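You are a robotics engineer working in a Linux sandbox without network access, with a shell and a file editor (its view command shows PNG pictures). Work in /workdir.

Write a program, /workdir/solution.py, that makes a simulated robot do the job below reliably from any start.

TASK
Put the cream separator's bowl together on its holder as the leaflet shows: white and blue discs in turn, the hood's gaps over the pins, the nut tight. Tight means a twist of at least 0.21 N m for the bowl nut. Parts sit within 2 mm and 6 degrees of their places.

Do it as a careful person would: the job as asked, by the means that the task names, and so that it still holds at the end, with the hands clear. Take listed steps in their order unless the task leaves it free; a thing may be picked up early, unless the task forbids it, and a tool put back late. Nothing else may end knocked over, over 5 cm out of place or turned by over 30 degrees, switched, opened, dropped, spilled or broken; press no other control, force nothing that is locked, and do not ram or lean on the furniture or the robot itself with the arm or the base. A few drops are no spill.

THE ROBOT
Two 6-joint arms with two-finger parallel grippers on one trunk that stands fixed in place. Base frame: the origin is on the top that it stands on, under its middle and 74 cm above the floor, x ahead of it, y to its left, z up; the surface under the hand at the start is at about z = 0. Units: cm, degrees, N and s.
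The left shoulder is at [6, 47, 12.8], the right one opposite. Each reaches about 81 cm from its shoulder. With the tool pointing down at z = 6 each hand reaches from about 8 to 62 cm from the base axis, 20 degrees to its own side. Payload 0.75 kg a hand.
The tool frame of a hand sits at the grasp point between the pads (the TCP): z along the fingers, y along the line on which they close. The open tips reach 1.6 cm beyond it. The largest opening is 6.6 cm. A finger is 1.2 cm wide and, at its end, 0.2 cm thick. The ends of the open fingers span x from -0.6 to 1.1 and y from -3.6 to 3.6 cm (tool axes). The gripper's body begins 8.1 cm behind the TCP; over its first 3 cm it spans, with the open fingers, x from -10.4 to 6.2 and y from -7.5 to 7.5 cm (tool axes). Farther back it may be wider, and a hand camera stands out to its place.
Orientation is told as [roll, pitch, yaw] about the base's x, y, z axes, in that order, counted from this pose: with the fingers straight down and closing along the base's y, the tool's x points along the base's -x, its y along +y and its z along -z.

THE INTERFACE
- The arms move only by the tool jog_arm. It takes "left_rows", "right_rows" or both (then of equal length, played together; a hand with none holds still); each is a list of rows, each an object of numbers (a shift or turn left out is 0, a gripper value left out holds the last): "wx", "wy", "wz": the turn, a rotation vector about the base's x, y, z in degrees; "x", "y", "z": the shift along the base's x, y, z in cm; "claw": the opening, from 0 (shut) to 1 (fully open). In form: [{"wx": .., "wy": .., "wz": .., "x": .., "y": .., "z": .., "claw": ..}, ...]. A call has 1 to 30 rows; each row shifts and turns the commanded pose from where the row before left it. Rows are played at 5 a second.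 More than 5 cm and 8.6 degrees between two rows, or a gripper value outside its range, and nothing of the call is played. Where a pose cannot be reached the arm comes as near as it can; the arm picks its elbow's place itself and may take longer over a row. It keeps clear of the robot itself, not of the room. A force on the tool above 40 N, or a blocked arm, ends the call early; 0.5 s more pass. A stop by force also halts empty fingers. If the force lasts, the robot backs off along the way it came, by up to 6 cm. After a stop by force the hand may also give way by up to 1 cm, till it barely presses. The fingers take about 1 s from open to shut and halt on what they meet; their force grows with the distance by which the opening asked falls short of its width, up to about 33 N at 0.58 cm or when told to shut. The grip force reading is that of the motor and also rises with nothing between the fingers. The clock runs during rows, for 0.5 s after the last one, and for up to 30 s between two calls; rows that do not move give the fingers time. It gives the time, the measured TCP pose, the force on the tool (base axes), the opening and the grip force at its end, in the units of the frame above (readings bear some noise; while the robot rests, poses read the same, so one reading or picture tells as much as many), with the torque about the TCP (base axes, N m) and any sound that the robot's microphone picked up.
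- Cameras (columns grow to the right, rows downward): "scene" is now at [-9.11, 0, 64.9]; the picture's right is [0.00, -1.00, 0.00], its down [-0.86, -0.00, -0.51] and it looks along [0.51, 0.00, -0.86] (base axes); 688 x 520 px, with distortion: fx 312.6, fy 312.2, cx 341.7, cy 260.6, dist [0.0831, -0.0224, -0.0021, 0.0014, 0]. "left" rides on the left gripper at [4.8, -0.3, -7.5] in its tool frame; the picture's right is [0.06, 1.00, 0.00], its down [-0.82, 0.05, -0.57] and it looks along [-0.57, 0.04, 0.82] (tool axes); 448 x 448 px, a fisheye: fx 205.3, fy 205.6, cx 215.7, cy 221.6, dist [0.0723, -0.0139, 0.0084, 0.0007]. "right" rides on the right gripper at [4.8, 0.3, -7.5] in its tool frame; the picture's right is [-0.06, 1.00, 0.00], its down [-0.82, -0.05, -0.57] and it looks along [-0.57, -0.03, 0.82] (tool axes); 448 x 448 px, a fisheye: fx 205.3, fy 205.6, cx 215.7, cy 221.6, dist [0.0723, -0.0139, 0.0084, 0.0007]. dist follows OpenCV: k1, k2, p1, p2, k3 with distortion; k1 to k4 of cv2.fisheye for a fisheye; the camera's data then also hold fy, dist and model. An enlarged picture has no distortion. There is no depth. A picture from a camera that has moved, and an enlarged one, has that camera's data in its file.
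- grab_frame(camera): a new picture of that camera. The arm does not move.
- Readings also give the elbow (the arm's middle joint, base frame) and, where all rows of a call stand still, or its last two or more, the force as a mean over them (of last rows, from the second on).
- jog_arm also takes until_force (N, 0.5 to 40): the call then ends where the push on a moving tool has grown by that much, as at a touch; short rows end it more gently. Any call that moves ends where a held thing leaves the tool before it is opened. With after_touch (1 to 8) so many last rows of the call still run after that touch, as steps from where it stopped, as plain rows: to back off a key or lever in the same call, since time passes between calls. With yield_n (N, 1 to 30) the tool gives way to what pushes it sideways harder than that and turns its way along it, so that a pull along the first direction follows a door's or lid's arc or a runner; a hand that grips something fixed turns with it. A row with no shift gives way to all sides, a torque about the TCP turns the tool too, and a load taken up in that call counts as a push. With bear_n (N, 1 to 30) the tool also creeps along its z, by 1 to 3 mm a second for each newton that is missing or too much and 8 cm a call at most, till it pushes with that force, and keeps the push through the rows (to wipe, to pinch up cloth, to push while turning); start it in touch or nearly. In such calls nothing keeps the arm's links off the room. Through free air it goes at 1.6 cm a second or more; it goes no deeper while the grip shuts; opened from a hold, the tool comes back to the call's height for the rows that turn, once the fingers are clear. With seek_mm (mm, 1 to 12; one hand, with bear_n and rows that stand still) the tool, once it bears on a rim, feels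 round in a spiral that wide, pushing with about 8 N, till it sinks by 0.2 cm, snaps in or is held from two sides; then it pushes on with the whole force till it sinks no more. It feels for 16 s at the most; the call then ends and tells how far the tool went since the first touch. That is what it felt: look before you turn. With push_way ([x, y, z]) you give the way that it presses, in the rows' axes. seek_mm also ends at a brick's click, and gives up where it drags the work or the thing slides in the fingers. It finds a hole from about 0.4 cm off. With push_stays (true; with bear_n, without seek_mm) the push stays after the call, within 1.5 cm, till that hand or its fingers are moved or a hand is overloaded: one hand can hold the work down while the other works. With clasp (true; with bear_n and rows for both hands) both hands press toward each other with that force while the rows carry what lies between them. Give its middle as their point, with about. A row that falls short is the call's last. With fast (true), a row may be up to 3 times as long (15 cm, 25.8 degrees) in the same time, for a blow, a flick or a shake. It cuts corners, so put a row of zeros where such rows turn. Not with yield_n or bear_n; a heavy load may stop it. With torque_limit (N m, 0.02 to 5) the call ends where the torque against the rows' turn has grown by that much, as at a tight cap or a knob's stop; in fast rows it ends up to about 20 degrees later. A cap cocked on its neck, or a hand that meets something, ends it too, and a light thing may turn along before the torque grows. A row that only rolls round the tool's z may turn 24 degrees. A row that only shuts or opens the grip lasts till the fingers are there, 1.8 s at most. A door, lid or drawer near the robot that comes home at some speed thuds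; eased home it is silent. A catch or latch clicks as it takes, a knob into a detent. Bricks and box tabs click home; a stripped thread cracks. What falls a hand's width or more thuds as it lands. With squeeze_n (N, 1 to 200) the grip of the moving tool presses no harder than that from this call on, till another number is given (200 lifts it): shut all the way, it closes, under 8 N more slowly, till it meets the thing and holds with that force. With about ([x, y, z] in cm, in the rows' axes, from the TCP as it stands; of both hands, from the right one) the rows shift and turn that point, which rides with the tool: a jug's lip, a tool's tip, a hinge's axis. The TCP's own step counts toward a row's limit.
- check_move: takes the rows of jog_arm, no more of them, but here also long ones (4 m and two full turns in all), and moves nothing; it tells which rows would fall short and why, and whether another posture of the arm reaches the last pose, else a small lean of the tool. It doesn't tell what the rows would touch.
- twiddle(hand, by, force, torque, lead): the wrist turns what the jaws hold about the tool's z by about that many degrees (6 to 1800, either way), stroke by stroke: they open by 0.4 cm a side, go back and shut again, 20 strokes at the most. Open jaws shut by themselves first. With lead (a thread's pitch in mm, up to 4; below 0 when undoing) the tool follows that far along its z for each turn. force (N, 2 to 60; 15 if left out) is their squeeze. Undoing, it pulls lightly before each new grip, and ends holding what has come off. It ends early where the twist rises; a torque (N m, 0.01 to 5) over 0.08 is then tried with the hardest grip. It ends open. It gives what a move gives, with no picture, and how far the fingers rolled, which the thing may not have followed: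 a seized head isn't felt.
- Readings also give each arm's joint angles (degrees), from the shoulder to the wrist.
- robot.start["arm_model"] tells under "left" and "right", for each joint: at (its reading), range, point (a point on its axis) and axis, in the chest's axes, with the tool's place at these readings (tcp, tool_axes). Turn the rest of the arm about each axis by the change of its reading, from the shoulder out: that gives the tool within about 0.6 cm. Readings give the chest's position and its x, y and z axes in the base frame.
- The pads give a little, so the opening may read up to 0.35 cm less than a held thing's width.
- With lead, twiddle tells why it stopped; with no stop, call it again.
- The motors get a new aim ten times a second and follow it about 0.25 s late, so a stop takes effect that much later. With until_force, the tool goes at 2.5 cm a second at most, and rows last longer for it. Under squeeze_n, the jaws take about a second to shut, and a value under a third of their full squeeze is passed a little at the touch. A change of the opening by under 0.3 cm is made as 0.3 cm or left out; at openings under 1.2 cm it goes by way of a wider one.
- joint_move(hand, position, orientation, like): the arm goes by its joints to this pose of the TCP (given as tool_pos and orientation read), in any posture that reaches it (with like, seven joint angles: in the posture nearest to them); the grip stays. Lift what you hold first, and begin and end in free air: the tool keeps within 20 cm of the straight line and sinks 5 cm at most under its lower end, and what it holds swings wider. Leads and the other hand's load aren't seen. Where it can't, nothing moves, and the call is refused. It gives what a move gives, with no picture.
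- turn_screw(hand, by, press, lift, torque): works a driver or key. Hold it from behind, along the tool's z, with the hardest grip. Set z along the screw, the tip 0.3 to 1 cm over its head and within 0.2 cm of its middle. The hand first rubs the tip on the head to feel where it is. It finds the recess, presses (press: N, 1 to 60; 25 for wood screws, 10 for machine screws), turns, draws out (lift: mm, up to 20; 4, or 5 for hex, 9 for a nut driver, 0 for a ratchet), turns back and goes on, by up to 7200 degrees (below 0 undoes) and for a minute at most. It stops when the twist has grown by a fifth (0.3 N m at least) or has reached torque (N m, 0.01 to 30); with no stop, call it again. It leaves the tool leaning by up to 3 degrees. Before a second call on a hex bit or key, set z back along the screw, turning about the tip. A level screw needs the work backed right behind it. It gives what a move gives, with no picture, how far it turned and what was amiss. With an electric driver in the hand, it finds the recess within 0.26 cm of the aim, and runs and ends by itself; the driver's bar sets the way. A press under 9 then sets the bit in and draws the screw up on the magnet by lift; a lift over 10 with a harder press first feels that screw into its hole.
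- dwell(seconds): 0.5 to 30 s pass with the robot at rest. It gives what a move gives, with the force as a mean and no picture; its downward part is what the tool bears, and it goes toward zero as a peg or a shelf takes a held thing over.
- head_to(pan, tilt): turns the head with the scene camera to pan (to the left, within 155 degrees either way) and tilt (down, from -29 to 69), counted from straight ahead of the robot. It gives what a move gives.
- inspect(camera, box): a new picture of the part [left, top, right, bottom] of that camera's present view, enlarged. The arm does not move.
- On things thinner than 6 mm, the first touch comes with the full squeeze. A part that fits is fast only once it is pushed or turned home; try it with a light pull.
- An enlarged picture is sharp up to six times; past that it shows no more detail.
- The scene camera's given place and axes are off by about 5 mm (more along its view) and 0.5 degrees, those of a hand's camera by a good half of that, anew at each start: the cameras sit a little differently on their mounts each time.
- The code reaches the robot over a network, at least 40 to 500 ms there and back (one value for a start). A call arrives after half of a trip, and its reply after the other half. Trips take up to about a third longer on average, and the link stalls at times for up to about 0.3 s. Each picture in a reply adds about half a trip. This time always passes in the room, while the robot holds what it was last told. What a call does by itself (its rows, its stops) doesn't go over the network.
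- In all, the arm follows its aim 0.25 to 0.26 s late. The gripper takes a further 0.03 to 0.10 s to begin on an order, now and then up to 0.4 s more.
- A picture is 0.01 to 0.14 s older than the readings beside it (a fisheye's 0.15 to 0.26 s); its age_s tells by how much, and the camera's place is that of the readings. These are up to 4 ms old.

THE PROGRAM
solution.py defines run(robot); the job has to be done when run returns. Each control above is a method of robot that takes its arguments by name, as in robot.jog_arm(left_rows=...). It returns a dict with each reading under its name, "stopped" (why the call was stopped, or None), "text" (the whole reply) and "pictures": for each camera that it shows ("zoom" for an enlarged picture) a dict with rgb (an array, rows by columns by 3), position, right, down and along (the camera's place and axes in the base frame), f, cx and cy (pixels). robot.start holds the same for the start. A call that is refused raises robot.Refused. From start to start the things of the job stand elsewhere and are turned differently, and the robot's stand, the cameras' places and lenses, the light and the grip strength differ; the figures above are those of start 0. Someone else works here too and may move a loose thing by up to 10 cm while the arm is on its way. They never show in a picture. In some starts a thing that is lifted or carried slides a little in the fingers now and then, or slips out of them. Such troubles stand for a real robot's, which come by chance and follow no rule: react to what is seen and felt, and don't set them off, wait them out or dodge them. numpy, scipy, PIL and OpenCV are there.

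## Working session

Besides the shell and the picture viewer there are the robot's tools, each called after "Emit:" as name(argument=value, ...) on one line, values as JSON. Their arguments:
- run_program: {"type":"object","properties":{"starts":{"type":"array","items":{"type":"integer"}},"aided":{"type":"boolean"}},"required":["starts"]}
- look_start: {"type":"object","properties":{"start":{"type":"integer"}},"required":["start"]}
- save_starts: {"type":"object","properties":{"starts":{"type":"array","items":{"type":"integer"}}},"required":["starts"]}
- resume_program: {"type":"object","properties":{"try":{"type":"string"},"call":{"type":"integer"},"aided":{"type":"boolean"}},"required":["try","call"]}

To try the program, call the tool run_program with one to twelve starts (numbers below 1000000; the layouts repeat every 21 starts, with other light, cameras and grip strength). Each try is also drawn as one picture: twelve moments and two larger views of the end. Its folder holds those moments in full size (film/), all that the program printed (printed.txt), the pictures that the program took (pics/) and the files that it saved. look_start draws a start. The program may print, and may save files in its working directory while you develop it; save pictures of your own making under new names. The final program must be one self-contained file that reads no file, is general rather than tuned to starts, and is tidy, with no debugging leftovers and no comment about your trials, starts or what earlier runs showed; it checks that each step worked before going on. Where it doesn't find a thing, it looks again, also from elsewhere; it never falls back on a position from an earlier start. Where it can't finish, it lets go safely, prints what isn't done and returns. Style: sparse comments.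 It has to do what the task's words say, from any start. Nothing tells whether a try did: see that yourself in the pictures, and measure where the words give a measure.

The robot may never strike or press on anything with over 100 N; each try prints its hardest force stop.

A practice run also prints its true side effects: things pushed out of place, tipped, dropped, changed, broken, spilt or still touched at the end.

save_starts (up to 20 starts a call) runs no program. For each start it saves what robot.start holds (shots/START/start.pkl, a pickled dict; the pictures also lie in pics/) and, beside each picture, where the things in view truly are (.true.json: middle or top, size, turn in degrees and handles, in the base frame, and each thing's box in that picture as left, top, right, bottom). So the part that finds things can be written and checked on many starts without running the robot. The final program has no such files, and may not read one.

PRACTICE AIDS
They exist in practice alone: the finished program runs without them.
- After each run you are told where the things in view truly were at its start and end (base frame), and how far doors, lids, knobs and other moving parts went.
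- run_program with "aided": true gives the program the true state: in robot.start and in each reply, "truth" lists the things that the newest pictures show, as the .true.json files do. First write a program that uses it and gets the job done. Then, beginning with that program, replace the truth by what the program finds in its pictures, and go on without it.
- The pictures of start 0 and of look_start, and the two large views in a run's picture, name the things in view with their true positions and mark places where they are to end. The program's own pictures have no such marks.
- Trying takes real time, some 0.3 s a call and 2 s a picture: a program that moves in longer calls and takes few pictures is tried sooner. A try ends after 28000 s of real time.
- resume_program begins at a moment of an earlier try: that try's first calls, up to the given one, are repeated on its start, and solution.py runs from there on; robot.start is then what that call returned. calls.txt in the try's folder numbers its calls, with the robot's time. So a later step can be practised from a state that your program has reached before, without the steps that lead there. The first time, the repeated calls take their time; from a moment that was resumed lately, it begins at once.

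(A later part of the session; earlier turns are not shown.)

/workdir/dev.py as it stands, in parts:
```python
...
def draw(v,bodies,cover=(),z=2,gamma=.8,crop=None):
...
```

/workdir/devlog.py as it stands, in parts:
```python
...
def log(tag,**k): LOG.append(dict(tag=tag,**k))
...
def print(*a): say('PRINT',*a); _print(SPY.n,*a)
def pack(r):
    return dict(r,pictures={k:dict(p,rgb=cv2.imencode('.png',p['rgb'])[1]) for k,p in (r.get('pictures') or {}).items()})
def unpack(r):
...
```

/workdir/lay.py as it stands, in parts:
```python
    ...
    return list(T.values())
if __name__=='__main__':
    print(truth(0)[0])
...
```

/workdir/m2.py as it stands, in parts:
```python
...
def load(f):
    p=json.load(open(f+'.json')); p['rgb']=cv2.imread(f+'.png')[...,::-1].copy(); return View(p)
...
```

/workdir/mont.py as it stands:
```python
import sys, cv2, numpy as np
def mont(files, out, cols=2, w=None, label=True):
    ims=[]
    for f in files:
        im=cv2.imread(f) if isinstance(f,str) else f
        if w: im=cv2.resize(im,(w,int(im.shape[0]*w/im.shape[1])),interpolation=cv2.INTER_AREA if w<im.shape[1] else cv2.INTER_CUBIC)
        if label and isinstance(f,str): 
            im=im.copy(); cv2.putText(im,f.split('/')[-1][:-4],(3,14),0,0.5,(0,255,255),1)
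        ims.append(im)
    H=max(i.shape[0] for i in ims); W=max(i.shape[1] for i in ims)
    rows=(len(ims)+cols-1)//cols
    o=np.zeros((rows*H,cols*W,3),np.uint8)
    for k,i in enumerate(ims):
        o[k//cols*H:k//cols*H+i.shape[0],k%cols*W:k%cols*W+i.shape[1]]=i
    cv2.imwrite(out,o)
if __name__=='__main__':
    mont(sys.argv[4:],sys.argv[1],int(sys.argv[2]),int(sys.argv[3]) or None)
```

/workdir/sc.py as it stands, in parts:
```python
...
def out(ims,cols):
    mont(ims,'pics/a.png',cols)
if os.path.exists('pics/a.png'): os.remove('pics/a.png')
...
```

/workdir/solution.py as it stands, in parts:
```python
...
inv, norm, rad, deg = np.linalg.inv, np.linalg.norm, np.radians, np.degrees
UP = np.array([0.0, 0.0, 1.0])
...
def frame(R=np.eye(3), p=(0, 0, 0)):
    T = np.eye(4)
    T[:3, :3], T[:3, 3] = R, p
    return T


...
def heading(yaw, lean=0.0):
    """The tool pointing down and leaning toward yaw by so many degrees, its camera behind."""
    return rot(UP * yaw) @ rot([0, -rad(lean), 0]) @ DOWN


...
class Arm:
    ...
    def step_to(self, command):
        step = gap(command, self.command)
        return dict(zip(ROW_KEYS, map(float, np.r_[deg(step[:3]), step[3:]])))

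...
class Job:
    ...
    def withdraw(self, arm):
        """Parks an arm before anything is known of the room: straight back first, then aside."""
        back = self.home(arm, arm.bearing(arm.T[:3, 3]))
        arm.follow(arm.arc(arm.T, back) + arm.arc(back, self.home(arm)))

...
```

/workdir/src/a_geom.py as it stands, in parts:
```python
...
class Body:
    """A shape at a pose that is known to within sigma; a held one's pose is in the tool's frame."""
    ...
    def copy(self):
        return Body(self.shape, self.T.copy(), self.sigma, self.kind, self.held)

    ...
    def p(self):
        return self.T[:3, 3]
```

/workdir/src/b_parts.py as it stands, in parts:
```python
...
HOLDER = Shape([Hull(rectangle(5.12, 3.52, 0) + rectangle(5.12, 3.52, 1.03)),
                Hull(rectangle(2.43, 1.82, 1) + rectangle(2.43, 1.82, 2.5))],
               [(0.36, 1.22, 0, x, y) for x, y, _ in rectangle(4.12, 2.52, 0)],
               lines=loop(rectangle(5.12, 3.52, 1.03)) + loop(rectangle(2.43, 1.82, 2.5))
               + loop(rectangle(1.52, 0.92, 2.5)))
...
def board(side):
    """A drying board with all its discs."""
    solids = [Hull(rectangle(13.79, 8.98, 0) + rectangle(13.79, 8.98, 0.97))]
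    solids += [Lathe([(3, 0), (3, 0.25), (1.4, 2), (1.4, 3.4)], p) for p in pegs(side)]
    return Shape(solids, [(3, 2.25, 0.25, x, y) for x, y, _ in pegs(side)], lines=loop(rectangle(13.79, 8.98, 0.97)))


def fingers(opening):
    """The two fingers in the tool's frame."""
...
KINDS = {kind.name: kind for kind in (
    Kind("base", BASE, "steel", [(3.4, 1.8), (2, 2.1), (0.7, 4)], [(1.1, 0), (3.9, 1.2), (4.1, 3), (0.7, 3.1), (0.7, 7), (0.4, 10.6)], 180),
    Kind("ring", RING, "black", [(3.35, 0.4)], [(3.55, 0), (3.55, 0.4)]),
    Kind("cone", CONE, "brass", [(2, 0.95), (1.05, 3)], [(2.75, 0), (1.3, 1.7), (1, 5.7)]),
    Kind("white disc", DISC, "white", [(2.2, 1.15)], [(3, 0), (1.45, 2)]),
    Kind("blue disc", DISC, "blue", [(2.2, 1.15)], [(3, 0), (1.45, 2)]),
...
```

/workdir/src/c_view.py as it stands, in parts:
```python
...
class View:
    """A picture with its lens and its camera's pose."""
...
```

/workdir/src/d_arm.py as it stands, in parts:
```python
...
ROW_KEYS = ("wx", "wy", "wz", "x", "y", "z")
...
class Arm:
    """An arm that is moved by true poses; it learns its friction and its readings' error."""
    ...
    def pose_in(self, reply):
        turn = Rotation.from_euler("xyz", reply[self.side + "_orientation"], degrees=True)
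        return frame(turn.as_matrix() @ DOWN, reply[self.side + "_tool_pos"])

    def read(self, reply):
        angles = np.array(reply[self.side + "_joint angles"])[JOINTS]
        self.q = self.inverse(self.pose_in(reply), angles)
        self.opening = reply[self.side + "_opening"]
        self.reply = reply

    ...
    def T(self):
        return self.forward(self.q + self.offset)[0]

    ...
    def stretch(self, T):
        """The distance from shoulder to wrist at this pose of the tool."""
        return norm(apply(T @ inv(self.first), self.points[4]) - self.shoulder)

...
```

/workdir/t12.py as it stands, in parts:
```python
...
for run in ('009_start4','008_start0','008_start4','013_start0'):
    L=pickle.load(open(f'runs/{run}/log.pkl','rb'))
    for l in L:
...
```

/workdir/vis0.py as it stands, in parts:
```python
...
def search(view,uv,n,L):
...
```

```bash
cd /workdir && export OMP_NUM_THREADS=1 && cut -c1-250 runs/014_start0/log.txt | awk '$1>=395 && $1<=440'; cut -c1-250 runs/014_start9/log.txt | awk '$1>=40 && $1<=110'; cat > lv.py <<'EOF'
from dev import *
import os
def unpack(r): return dict(r,pictures={k:dict(p,rgb=cv2.imdecode(p['rgb'],1)) for k,p in r['pictures'].items()})
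class Run:
    def __init__(s,run):
        s.L=pickle.load(open(f'runs/{run}/log.pkl','rb')); s.calls={l['n']:l for l in s.L if l['tag']=='call'}
        s.fits={}
        for l in s.L:
            if l['tag']=='fit': s.fits.setdefault(l['n'],[]).append(l)
    def reply(s,n):
        while s.calls[n]['name']!='jog_arm': n-=1
        return s.calls[n]['r']
    def pic(s,n):
        while not s.calls[n]['r']['pictures']: n-=1
        return n
    def get(s,n):
        n=s.pic(n); r=unpack(s.calls[n]['r']); v=View(list(r['pictures'].values())[0]); v.n=n; v.truth=r.get('truth'); B={}; side=s.calls[n]['k']['camera']
        for f in s.fits.get(n,[]):
            v.T=f['cam'].copy(); v.hand=f['hand']
            for i,(name,T,held,*_) in enumerate(f['bodies']):
                k=KINDS.get(name); sh=k.shape if k else HOLDER if name=='holder' else board(1 if i==1 else -1) if name=='board' else None
                if sh: B[name,i,len(f['bodies'])]=Body(sh,T.copy(),kind=k,held=held)
        cov=[Body(fingers(s.reply(n)[side+'_opening'])[0],np.eye(4),held=True)] if side!='scene' else []
        return v,list(B.values()),cov
def out(ims,cols):
    if os.path.exists('pics/a.png'): os.remove('pics/a.png')
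    mont(ims,'pics/a.png',cols)
def show(run,ns,cols=3,z=1.2):
    R=Run(run); ims=[]
    for n in ns:
        v,B,c=R.get(abs(n)); im=draw(v,B if n>0 else [],c,z=z*448/v.rgb.shape[1]); cv2.putText(im,f'{v.n}',(3,14),0,.5,(0,255,255)); ims.append(im)
    out(ims,cols)
if __name__=='__main__':
    show(sys.argv[1],[int(a) for a in sys.argv[4:]],int(sys.argv[2]),float(sys.argv[3]))
EOF
```

```text
397 718s watch#397 seen 258 sup 0.86 jump 0.2 [-0.27 -0.01  0.13] | held top disc s0.90 L0.79 [26.33 -4.81 12.22] y24 t0.3 true [26.7, -4.8, 14.0] err [-0.37 -0.02 -0.08] y-70 t1
399 720s watch#399 seen 230 sup 0.83 jump 0.2 [-0.25 -0.02  0.07] | held top disc s0.88 L0.80 [26.32 -4.97 12.36] y24 t0.2 true [26.6, -5.0, 14.2] err [-0.27  0.03 -0.14] y-70 t1
401 724s watch#401 seen 366 sup 0.81 jump 0.2 [-0.14 -0.07  0.12] | held top disc s0.97 L0.81 [26.42 -4.91  7.23] y24 t0.5 true [26.8, -4.9, 8.9] err [-0.36 -0.01  0.03] y-70 t1
401 724s lowered to 7.00: 7.23 [0.5, -0.1, 2.7]
403 727s claw 5 4.96 0.1
405 729s watch#405 seen 262 sup 0.85 jump 0.2 [-0.18 -0.08  0.18] | top disc s0.91 L0.73 [26.41 -4.84  6.59] y24 t0.8 true [26.7, -4.9, 8.4] err [-0.3   0.03 -0.11] y-71 t0
405 729s grip hood right twist -51 lean 30
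409 738s sight 2.5 hood s0.85 L0.80 [ 52.3  -37.66  -0.13] y53 t0.9 true [51.7, -38.2, 3.6] err [ 0.54  0.55 -0.13] y53 t0
409 738s grip hood right twist -51 lean 40
415 747s sight 0.8 hood s0.90 L0.79 [ 52.24 -37.41  -0.15] y54 t1.1 true [51.7, -38.2, 3.6] err [ 0.48  0.78 -0.16] y53 t0
417 751s claw 0.0 3.64 22.6
420 753s picked 3.64 ('hood s0.80 L0.79 [ 52.07 -37.46   3.55] y68 t0.9 true [51.6, -38.2, 7.3] err [ 0.41  0.72 -0.15] y53 t0', array([4.27, 0.01, 6.19]))
424 764s watch#423 seen 206 sup 0.84 jump 0.1 [-0.58 -0.45 -0.08] | held hood s0.79 L0.76 [25.72 -5.38 13.38] y90 t0.5 true [26.3, -5.2, 16.9] err [-0.56 -0.16  0.08] y75 t2
429 772s watch#429 seen 202 sup 0.87 jump 0.1 [-0.54 -0.43 -0.07] | held hood s0.81 L0.77 [26.4  -4.81 12.33] y90 t0.2 true [27.0, -4.6, 15.8] err [-0.59 -0.22  0.13] y75 t2
431 774s watch#431 seen 197 sup 0.85 jump 0.1 [-0.53 -0.42 -0.09] | held hood s0.79 L0.78 [26.36 -4.93 12.34] y89 t0.1 true [27.0, -4.7, 15.8] err [-0.63 -0.23  0.14] y75 t2
433 777s watch#433 seen 192 sup 0.77 jump 0.0 [-0.33 -0.41 -0.2 ] | held hood s0.81 L0.76 [26.46 -4.87  5.65] y90 t0.1 true [26.9, -4.8, 9.3] err [-0.45 -0.06 -0.05] y75 t2
433 777s lowered to 5.80: 5.65 [-0.2, 1.1, 1.5]
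435 777s watch#434 seen 192 sup 0.77 jump 0.1 [-0.34 -0.42 -0.2 ] | held hood s0.83 L0.76 [26.47 -4.87  5.66] y90 t0.3 true [26.9, -4.8, 9.2] err [-0.45 -0.06  0.06] y75 t2
440 785s watch#440 seen 195 sup 0.77 jump 0.1 [-0.31 -0.38 -0.19] | held hood s0.79 L0.76 [26.33 -5.03  5.75] y90 t0.3 true [26.8, -4.9, 9.4] err [-0.46 -0.12 -0.05] y75 t2
41 88s watch#41 seen 75 sup 0.73 jump 0.1 [ 0.05 -0.2  -0.18] | held base s0.49 L0.61 [ 20.59 -10.52   3.21] y-91 t0.7 true [21.4, -10.0, 8.6] err [-0.79 -0.57 -0.09] y-90 t0
45 92s watch#45 seen 75 sup 0.72 jump 0.1 [ 0.08 -0.2  -0.19] | held base s0.55 L0.64 [ 20.73 -10.38   3.2 ] y-91 t0.4 true [21.5, -9.8, 8.6] err [-0.79 -0.55 -0.1 ] y-90 t1
47 95s watch#47 seen 87 sup 0.64 jump 0.0 [ 0.05 -0.17 -0.18] | held base s0.44 L0.53 [ 20.72 -10.16   2.39] y-91 t7.5 true [21.6, -10.2, 7.7] err [-0.75 -0.63 -0.05] y-90 t7
47 95s lowered to 1.00: 2.39 [3.2, -11.8, 11.5]
50 97s watch#49 seen 76 sup 0.82 jump 0.0 [ 0.08  0.05 -0.16] | held base s0.65 L0.64 [20.69 -9.91  3.28] y-91 t0.3 true [21.4, -9.5, 8.7] err [-0.71 -0.38 -0.12] y-90 t1
55 102s watch#55 seen 83 sup 0.78 jump 0.1 [ 0.1   0.05 -0.18] | held base s0.60 L0.66 [ 20.76 -10.24   3.11] y-91 t0.6 true [21.5, -9.9, 8.5] err [-0.72 -0.39 -0.09] y-90 t0
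59 106s watch#59 seen 83 sup 0.84 jump 0.1 [ 0.12  0.07 -0.25] | held base s0.60 L0.65 [ 20.71 -10.39   3.15] y-91 t0.1 true [21.5, -10.0, 8.6] err [-0.79 -0.38 -0.15] y-90 t1
61 109s watch#61 seen 99 sup 0.75 jump 0.0 [ 0.12  0.1  -0.15] | held base s0.55 L0.63 [ 20.74 -10.31   1.42] y-88 t0.6 true [21.5, -10.0, 6.7] err [-0.74 -0.36  0.02] y-87 t0
61 109s lowered to 1.00: 1.42 [0.1, 0.9, 3.4]
63 111s claw 3.5 3.47 0.1
66 114s watch#65 seen 84 sup 0.69 jump 0.1 [0.12 0.02 0.  ] | base s0.66 L0.59 [ 20.85 -10.31   1.55] y-88 t0.3 true [21.5, -10.0, 6.7] err [-0.67 -0.34  0.15] y-87 t0
66 114s grip ring right twist -70 lean 0
70 130s sight 2.5 ring s0.87 L0.80 [ 29.83 -54.67   1.08] y120 t0.8 true [30.9, -54.9, 1.5] err [-1.07  0.23 -0.22] y-60 t0
70 130s grip ring right twist 48 lean 0
72 137s sight 2.5 ring s0.90 L0.82 [ 29.92 -54.52   1.01] y130 t2.5 true [30.9, -54.9, 1.5] err [-0.98  0.38 -0.29] y-60 t0
72 137s grip ring right twist 57 lean 0
76 142s sight 0.8 ring s0.78 L0.84 [ 29.86 -54.5    1.18] y130 t0.8 true [30.9, -54.9, 1.5] err [-1.05  0.4  -0.12] y-60 t0
80 151s claw 6.0 5.36 0.0
82 153s picked 5.36 ('ring s0.77 L0.90 [ 29.62 -54.63   5.09] y130 t0.2 true [30.7, -55.1, 5.5] err [-1.08  0.47 -0.21] y-59 t1', array([0.13, 0.01, 1.56]))
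85 164s watch#85 seen 286 sup 0.77 jump 0.2 [ 0.07 -0.03 -0.08] | held ring s0.78 L0.93 [ 21.12 -10.33  13.7 ] y158 t0.5 true [21.9, -10.0, 14.1] err [-0.78 -0.33 -0.2 ] y-32 t0
88 166s watch#88 seen 282 sup 0.75 jump 0.2 [ 0.04 -0.03 -0.08] | held ring s0.78 L0.93 [ 20.6  -10.39  12.72] y157 t0.2 true [21.4, -10.1, 13.2] err [-0.8  -0.29 -0.28] y-32 t1
90 170s watch#90 seen 393 sup 0.74 jump 0.3 [-0.   -0.02 -0.01] | held ring s0.85 L0.90 [ 20.71 -10.37   4.85] y157 t0.3 true [21.5, -10.0, 5.1] err [-0.79 -0.37 -0.05] y-32 t0
90 170s lowered to 4.70: 4.85 [1.0, 1.1, 3.0]
91 170s watch#91 seen 395 sup 0.74 jump 0.3 [-0.   -0.03 -0.02] | held ring s0.84 L0.90 [ 20.71 -10.38   4.85] y157 t0.3 true [21.5, -10.0, 5.1] err [-0.79 -0.38 -0.05] y-32 t0
96 175s watch#96 seen 396 sup 0.74 jump 0.3 [-0.03 -0.01 -0.01] | held ring s0.80 L0.88 [ 20.65 -10.47   4.66] y158 t0.7 true [21.4, -10.1, 5.0] err [-0.75 -0.37 -0.14] y-32 t1
100 179s watch#100 seen 396 sup 0.73 jump 0.3 [-0.01 -0.01 -0.02] | held ring s0.82 L0.91 [ 20.72 -10.4    4.72] y158 t0.4 true [21.5, -10.1, 5.0] err [-0.78 -0.3  -0.08] y-32 t0
102 182s watch#102 seen 421 sup 0.65 jump 0.2 [-0.04 -0.01 -0.11] | held ring s0.72 L0.82 [ 20.66 -10.44   3.54] y158 t0.9 true [21.4, -10.1, 4.0] err [-0.74 -0.34 -0.26] y-32 t0
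102 182s lowered to 3.55: 3.54 [0.7, 0.4, 3.1]
104 184s claw 4.4 4.54 0.1
107 187s watch#106 seen 284 sup 0.81 jump 0.2 [ 0.04 -0.02 -0.07] | ring s0.00 L0.00 [ 20.74 -10.42   2.72] y158 t1.1 true [21.5, -10.1, 3.4] err [-0.76 -0.32 -0.48] y-31 t0
107 187s PRINT Trying again: the ring does not show in the bowl
```

```bash
cd /workdir && export OMP_NUM_THREADS=1 && cat > t18.py <<'EOF'
from lv import *
ims=[]
for run,ns in (('014_start0',(409,420,424)),('014_start9',(41,106,107)),('014_start11',(22,81,84))):
    R=Run(run)
    for n in ns:
        v,B,c=R.get(n); im=draw(v,B,c,z=1.15*448/v.rgb.shape[1]); cv2.putText(im,f'{v.n}',(3,14),0,.5,(0,255,255)); ims.append(im)
out(ims,3)
EOF
python3 t18.py
```

```text
(no output)
```

View /workdir/pics/a.png

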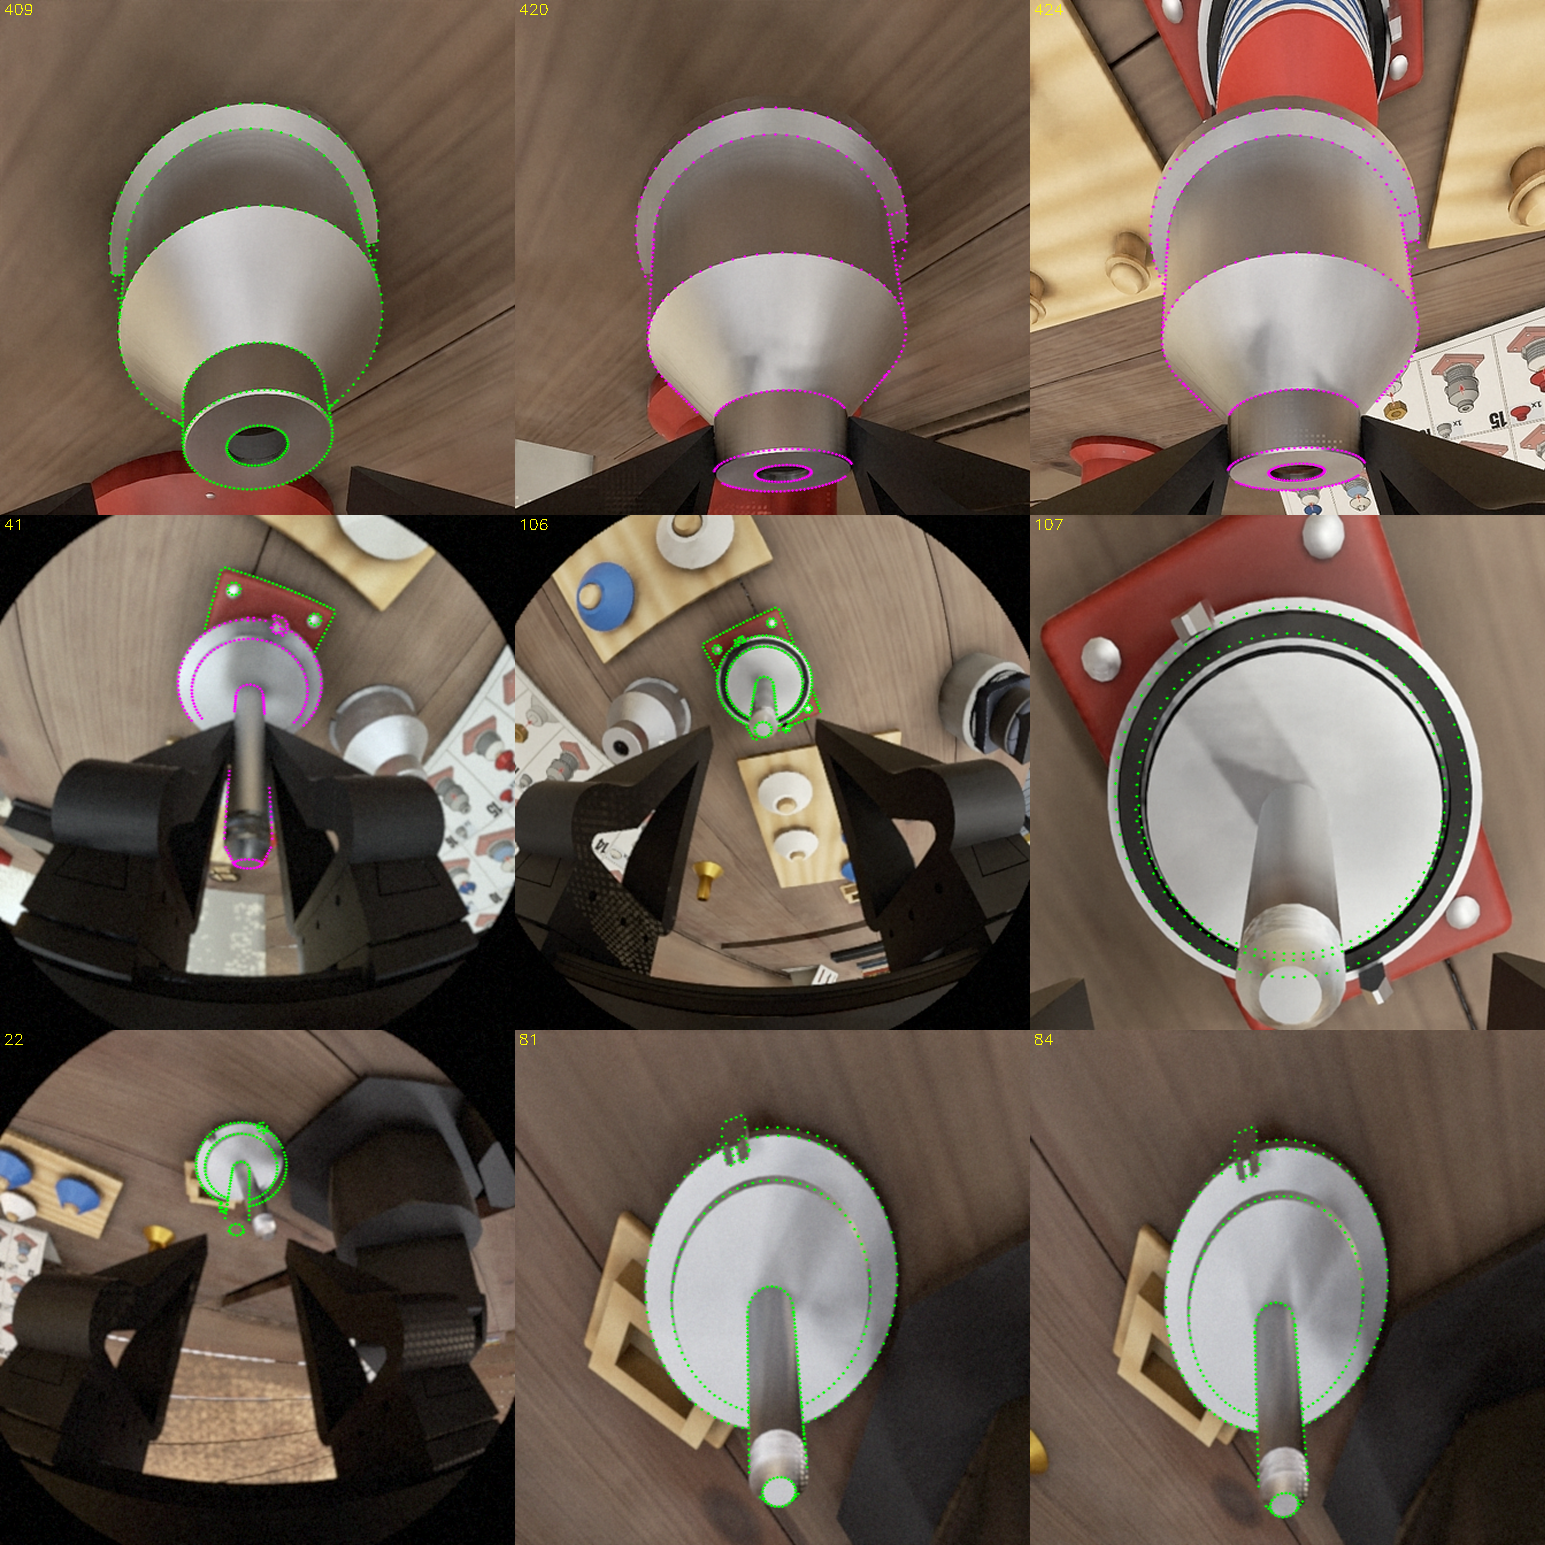

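```bash
cd /workdir && export OMP_NUM_THREADS=1 && cat > t19.py <<'EOF'
from lv import *
for run,side,a,b in (('014_start3','right',58,71),('014_start11','left',76,86)):
    R=Run(run)
    class F: start=unpack(R.L[0]['r'])
    A=Arm(F,side)
    for n in range(a,b+1):
        c=R.calls[n]
        if c['name']!='jog_arm': continue
        rows=c['k'][side+'_rows']; r=c['r']; T=A.pose_in(r)
        print(n,len(rows),np.array([sum(x.get(a,0) for x in rows) for a in ROW_KEYS]),r[side+'_tool_pos'],r[side+'_joint angles'],r[side+'_wrist_force'],r['stopped'],'str %.1f'%A.stretch(T),'reach' in r['text'],[k for k in r if not k.startswith(('left','right'))] if n==61 else '')
print(A.points,A.range,A.zero)
EOF
python3 t19.py
```

```text
58 25 [   6.91   -2.79 -105.56   -0.92    1.01    0.64] [20.13, -39.15, 7.21] [41.1, -37.8, 0.0, 154.4, -11.7, 56.1, 61.0] [-1.2, -3.9, -2.4] None str 19.1 False 
60 4 [-0.93  0.08 -3.75 -0.12 -0.07 -0.67] [20.15, -39.13, 6.71] [42.2, -35.6, 0.0, 154.4, -12.9, 55.8, 66.6] [-0.3, -2.6, 0.6] None str 19.2 False 
61 6 [-0.02  0.55  0.3  -0.36 -0.11 -4.25] [20.15, -39.06, 6.0] [42.8, -34.5, 0.0, 155.4, -13.6, 53.6, 68.2] [1.7, -0.3, 2.8] None str 18.6 True ['stopped', 'text', 't', 'chest position', 'chest axes', 'head pan, tilt', 'truth', 'pictures']
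63 5 [-0.38  0.16 -0.82 -0.37 -0.72 -0.86] [19.93, -39.69, 6.46] [42.3, -36.2, 0.0, 155.3, -13.8, 56.0, 68.0] [0.1, 0.9, 3.8] None str 18.7 True 
64 6 [-0.96  0.79 -0.09 -0.57 -0.49 -0.88] [19.61, -40.39, 7.15] [42.6, -37.4, 0.0, 154.4, -14.5, 60.1, 68.9] [2.2, -0.2, 4.1] None str 19.1 True 
65 6 [-0.7   1.12 -0.98 -0.63 -0.63 -0.86] [19.22, -41.39, 8.08] [42.3, -38.6, 0.0, 153.2, -15.2, 65.2, 69.3] [-0.9, 2.2, 3.3] None str 19.8 True 
66 2 [0. 0. 0. 0. 0. 0.] [19.4, -41.15, 8.08] [42.2, -38.5, 0.0, 153.1, -15.0, 64.5, 69.2] [2.3, 2.7, 3.2] None str 19.8 False 
67 1 [-6.28  1.21 -3.91  0.01 -1.76  4.48] [18.78, -43.32, 11.91] [42.0, -40.2, 0.0, 146.9, -17.1, 79.6, 69.3] [-1.4, 1.1, -2.8] None str 22.9 False 
68 4 [-7.25  1.42 -3.31  0.42 -1.45  5.61] [19.27, -44.82, 17.6] [41.7, -38.8, 0.0, 136.8, -21.2, 94.7, 69.0] [-2.5, -2.1, -3.5] None str 27.7 False 
69 12 [13.79 -2.52  6.31 -0.66  3.27 -7.2 ] [18.79, -41.44, 10.95] [42.8, -41.9, 0.0, 148.8, -13.9, 73.4, 68.9] [2.6, 0.3, 2.3] None str 21.9 False 
70 1 [-6.19  3.51 -3.56 -0.9  -1.83  2.91] [17.73, -43.29, 13.41] [42.4, -41.8, 0.0, 144.6, -15.0, 85.0, 68.7] [-1.8, 0.4, -2.7] None str 24.0 False 
71 11 [ 5.83 -1.46  4.1   0.18  1.44 -3.86] [18.3, -41.81, 9.97] [41.7, -41.4, 0.0, 150.4, -13.0, 72.4, 66.6] [1.5, 3.0, 2.3] None str 21.2 False Traceback (most recent call last):
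  File "/workdir/t19.py", line 9, in <module>
    rows=c['k'][side+'_rows']; r=c['r']; T=A.pose_in(r)
         ~~~~~~^^^^^^^^^^^^^^
KeyError: 'left_rows'
```

```bash
cd /workdir && cat > x7.py <<'EOF'


def run(robot):
    job=Job(robot); A=job.arms[1]; job.withdraw(A); first=True
    import re
    for z in (2,8):
      for bearing in (30,):
        for lean in (-20,-10,0,10,20):
            res=[]
            for twist in (0,30,60,90,120,150):
                b=rad(bearing); u=np.array([np.cos(b),np.sin(b),0]); P=lambda r:frame(heading(b+rad(twist),lean),A.shoulder*(1,1,0)+u*r+UP*z)
                rows=[A.step_to(P(26))]+[dict(x=float(-.6*u[0]),y=float(-.6*u[1]))]*29
                t=robot.check_move(right_rows=rows)['text']; m=re.search(r'rows? (\d+)',t)
                if first: print(t[:600]); first=False
                if m:
                    r=26-.6*(int(m.group(1))-1); res.append(f"{r:.1f}/{A.stretch(P(r)):.1f}"+('b' if 'body' in t else 'j'+re.search(r'joint (\d)',t).group(1) if 'joint ' in t else '?'))
                else: res.append('ok')
            print(z,bearing,lean,res)
    print(A.points,A.range)
EOF
cat src/[a-f]_*.py x7.py > solution.py
```

```text
(no output)
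```

Emit:
run_program(starts=[3], aided=true)

```text
start 3: the program ran to its end; ended at 19 s after 62 calls; force stops 0; side effects: none; picture: runs/015_start3/film.png
truly, at the start (base frame, cm): bowl base middle [24.0, 53.7, 5.3], turned -178.0 degrees; sealing ring middle [19.8, -39.4, 1.5], turned -118.0 degrees; distributor cone middle [41.1, 41.2, 3.4], turned 152.0 degrees; white disc middle [25.9, 17.7, 3.0], turned -100.0 degrees; blue disc middle [23.8, -24.8, 3.0], turned -93.0 degrees; white disc middle [34.9, 16.2, 3.0], turned -100.0 degrees; blue disc middle [27.4, 26.8, 3.0], turned -100.0 degrees; white disc middle [24.3, -15.6, 3.0], turned -93.0 degrees; blue disc middle [33.9, -6.8, 3.0], turned -93.0 degrees; white disc middle [24.7, -6.4, 3.0], turned -93.0 degrees; blue disc middle [29.0, 35.9, 3.0], turned -100.0 degrees; white disc middle [36.5, 25.2, 3.0], turned -100.0 degrees; red top disc middle [33.4, -16.0, 3.7], turned -93.0 degrees; bowl hood middle [37.8, -27.9, 4.3], turned -79.0 degrees; bowl nut middle [47.3, -36.3, 0.7], turned -22.0 degrees; drying board middle [28.9, -15.8, 2.3], turned -93.0 degrees
truly, at the end (base frame, cm): bowl base middle [24.0, 53.7, 5.3], turned -178.0 degrees; sealing ring middle [19.8, -39.4, 1.5], turned -118.0 degrees; distributor cone middle [41.1, 41.2, 3.4], turned 152.0 degrees; white disc middle [25.9, 17.7, 3.0], turned -100.0 degrees; blue disc middle [23.8, -24.8, 3.0], turned -93.0 degrees; white disc middle [34.9, 16.2, 3.0], turned -100.0 degrees; blue disc middle [27.4, 26.8, 3.0], turned -100.0 degrees; white disc middle [24.3, -15.6, 3.0], turned -93.0 degrees; blue disc middle [33.9, -6.8, 3.0], turned -93.0 degrees; white disc middle [24.7, -6.4,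 3.0], turned -93.0 degrees; blue disc middle [29.0, 35.9, 3.0], turned -100.0 degrees; white disc middle [36.5, 25.2, 3.0], turned -100.0 degrees; red top disc middle [33.4, -16.0, 3.7], turned -93.0 degrees; bowl hood middle [37.8, -27.9, 4.3], turned -79.0 degrees; bowl nut middle [47.3, -36.3, 0.7], turned -22.0 degrees; drying board middle [32.0, 26.0, 2.3], turned -100.0 degrees
right hand would fall short: row 25, 26, 27, 28, 29, 30 (row 25: the arm would meet the robot's body; short by 0.4 cm and 0.0 degrees; no clear posture reaches the last pose from here)
2 30 -20 ['11.6/20.1b', '13.4/21.2b', '16.4/22.2b', '17.0/20.0b', '19.4/18.8b', '26.0/21.9j6']
2 30 -10 ['12.2/18.0b', '14.6/19.8b', '17.0/21.0b', '17.0/19.5b', '18.2/18.9b', '26.0/24.7j6']
2 30 0 ['12.8/15.8b', '15.8/18.3b', '17.6/19.9b', '17.0/19.3b', '17.6/19.9b', '26.0/27.6j6']
2 30 10 ['17.6/16.7b', '16.4/16.2b', '18.2/19.0b', '17.0/19.5b', '17.0/21.0b', '26.0/30.4j6']
2 30 20 ['20.0/15.4b', '18.2/15.0b', '18.2/17.8b', '17.0/20.0b', '16.4/22.2b', '26.0/33.1j6']
8 30 -20 ['12.2/23.6b', '14.0/24.6b', '15.2/24.0b', '15.8/22.2b', '15.2/19.2b', '26.0/24.7j6']
8 30 -10 ['11.6/21.2b', '14.0/22.7b', '15.2/22.8b', '15.8/22.0b', '15.2/20.3b', '26.0/27.4j6']
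8 30 0 ['11.6/19.1b', '14.0/20.7b', '15.2/21.5b', '15.2/21.5b', '15.2/21.5b', '26.0/30.1j6']
8 30 10 ['11.6/17.0b', '14.0/18.6b', '15.2/20.3b', '15.2/21.6b', '15.2/22.7b', '26.0/32.6j6']
8 30 20 ['11.6/14.8b', '14.0/16.5b', '15.8/19.6b', '15.2/21.8b', '15.2/24.0b', '26.0/35.0j6']
[[  6.01 -47.     8.01]
 [  6.01 -47.    12.81]
 [ 16.31 -25.91  32.42]
 [ 24.7   -8.74  38.35]
 [ 28.89  -0.16  41.32]
 [ 28.76  -0.39  30.85]] [[-175.  175.]
 [-104.   70.]
 [   2.  178.]
 [-175.  175.]
 [-105.  126.]
 [-175.  175.]]
```

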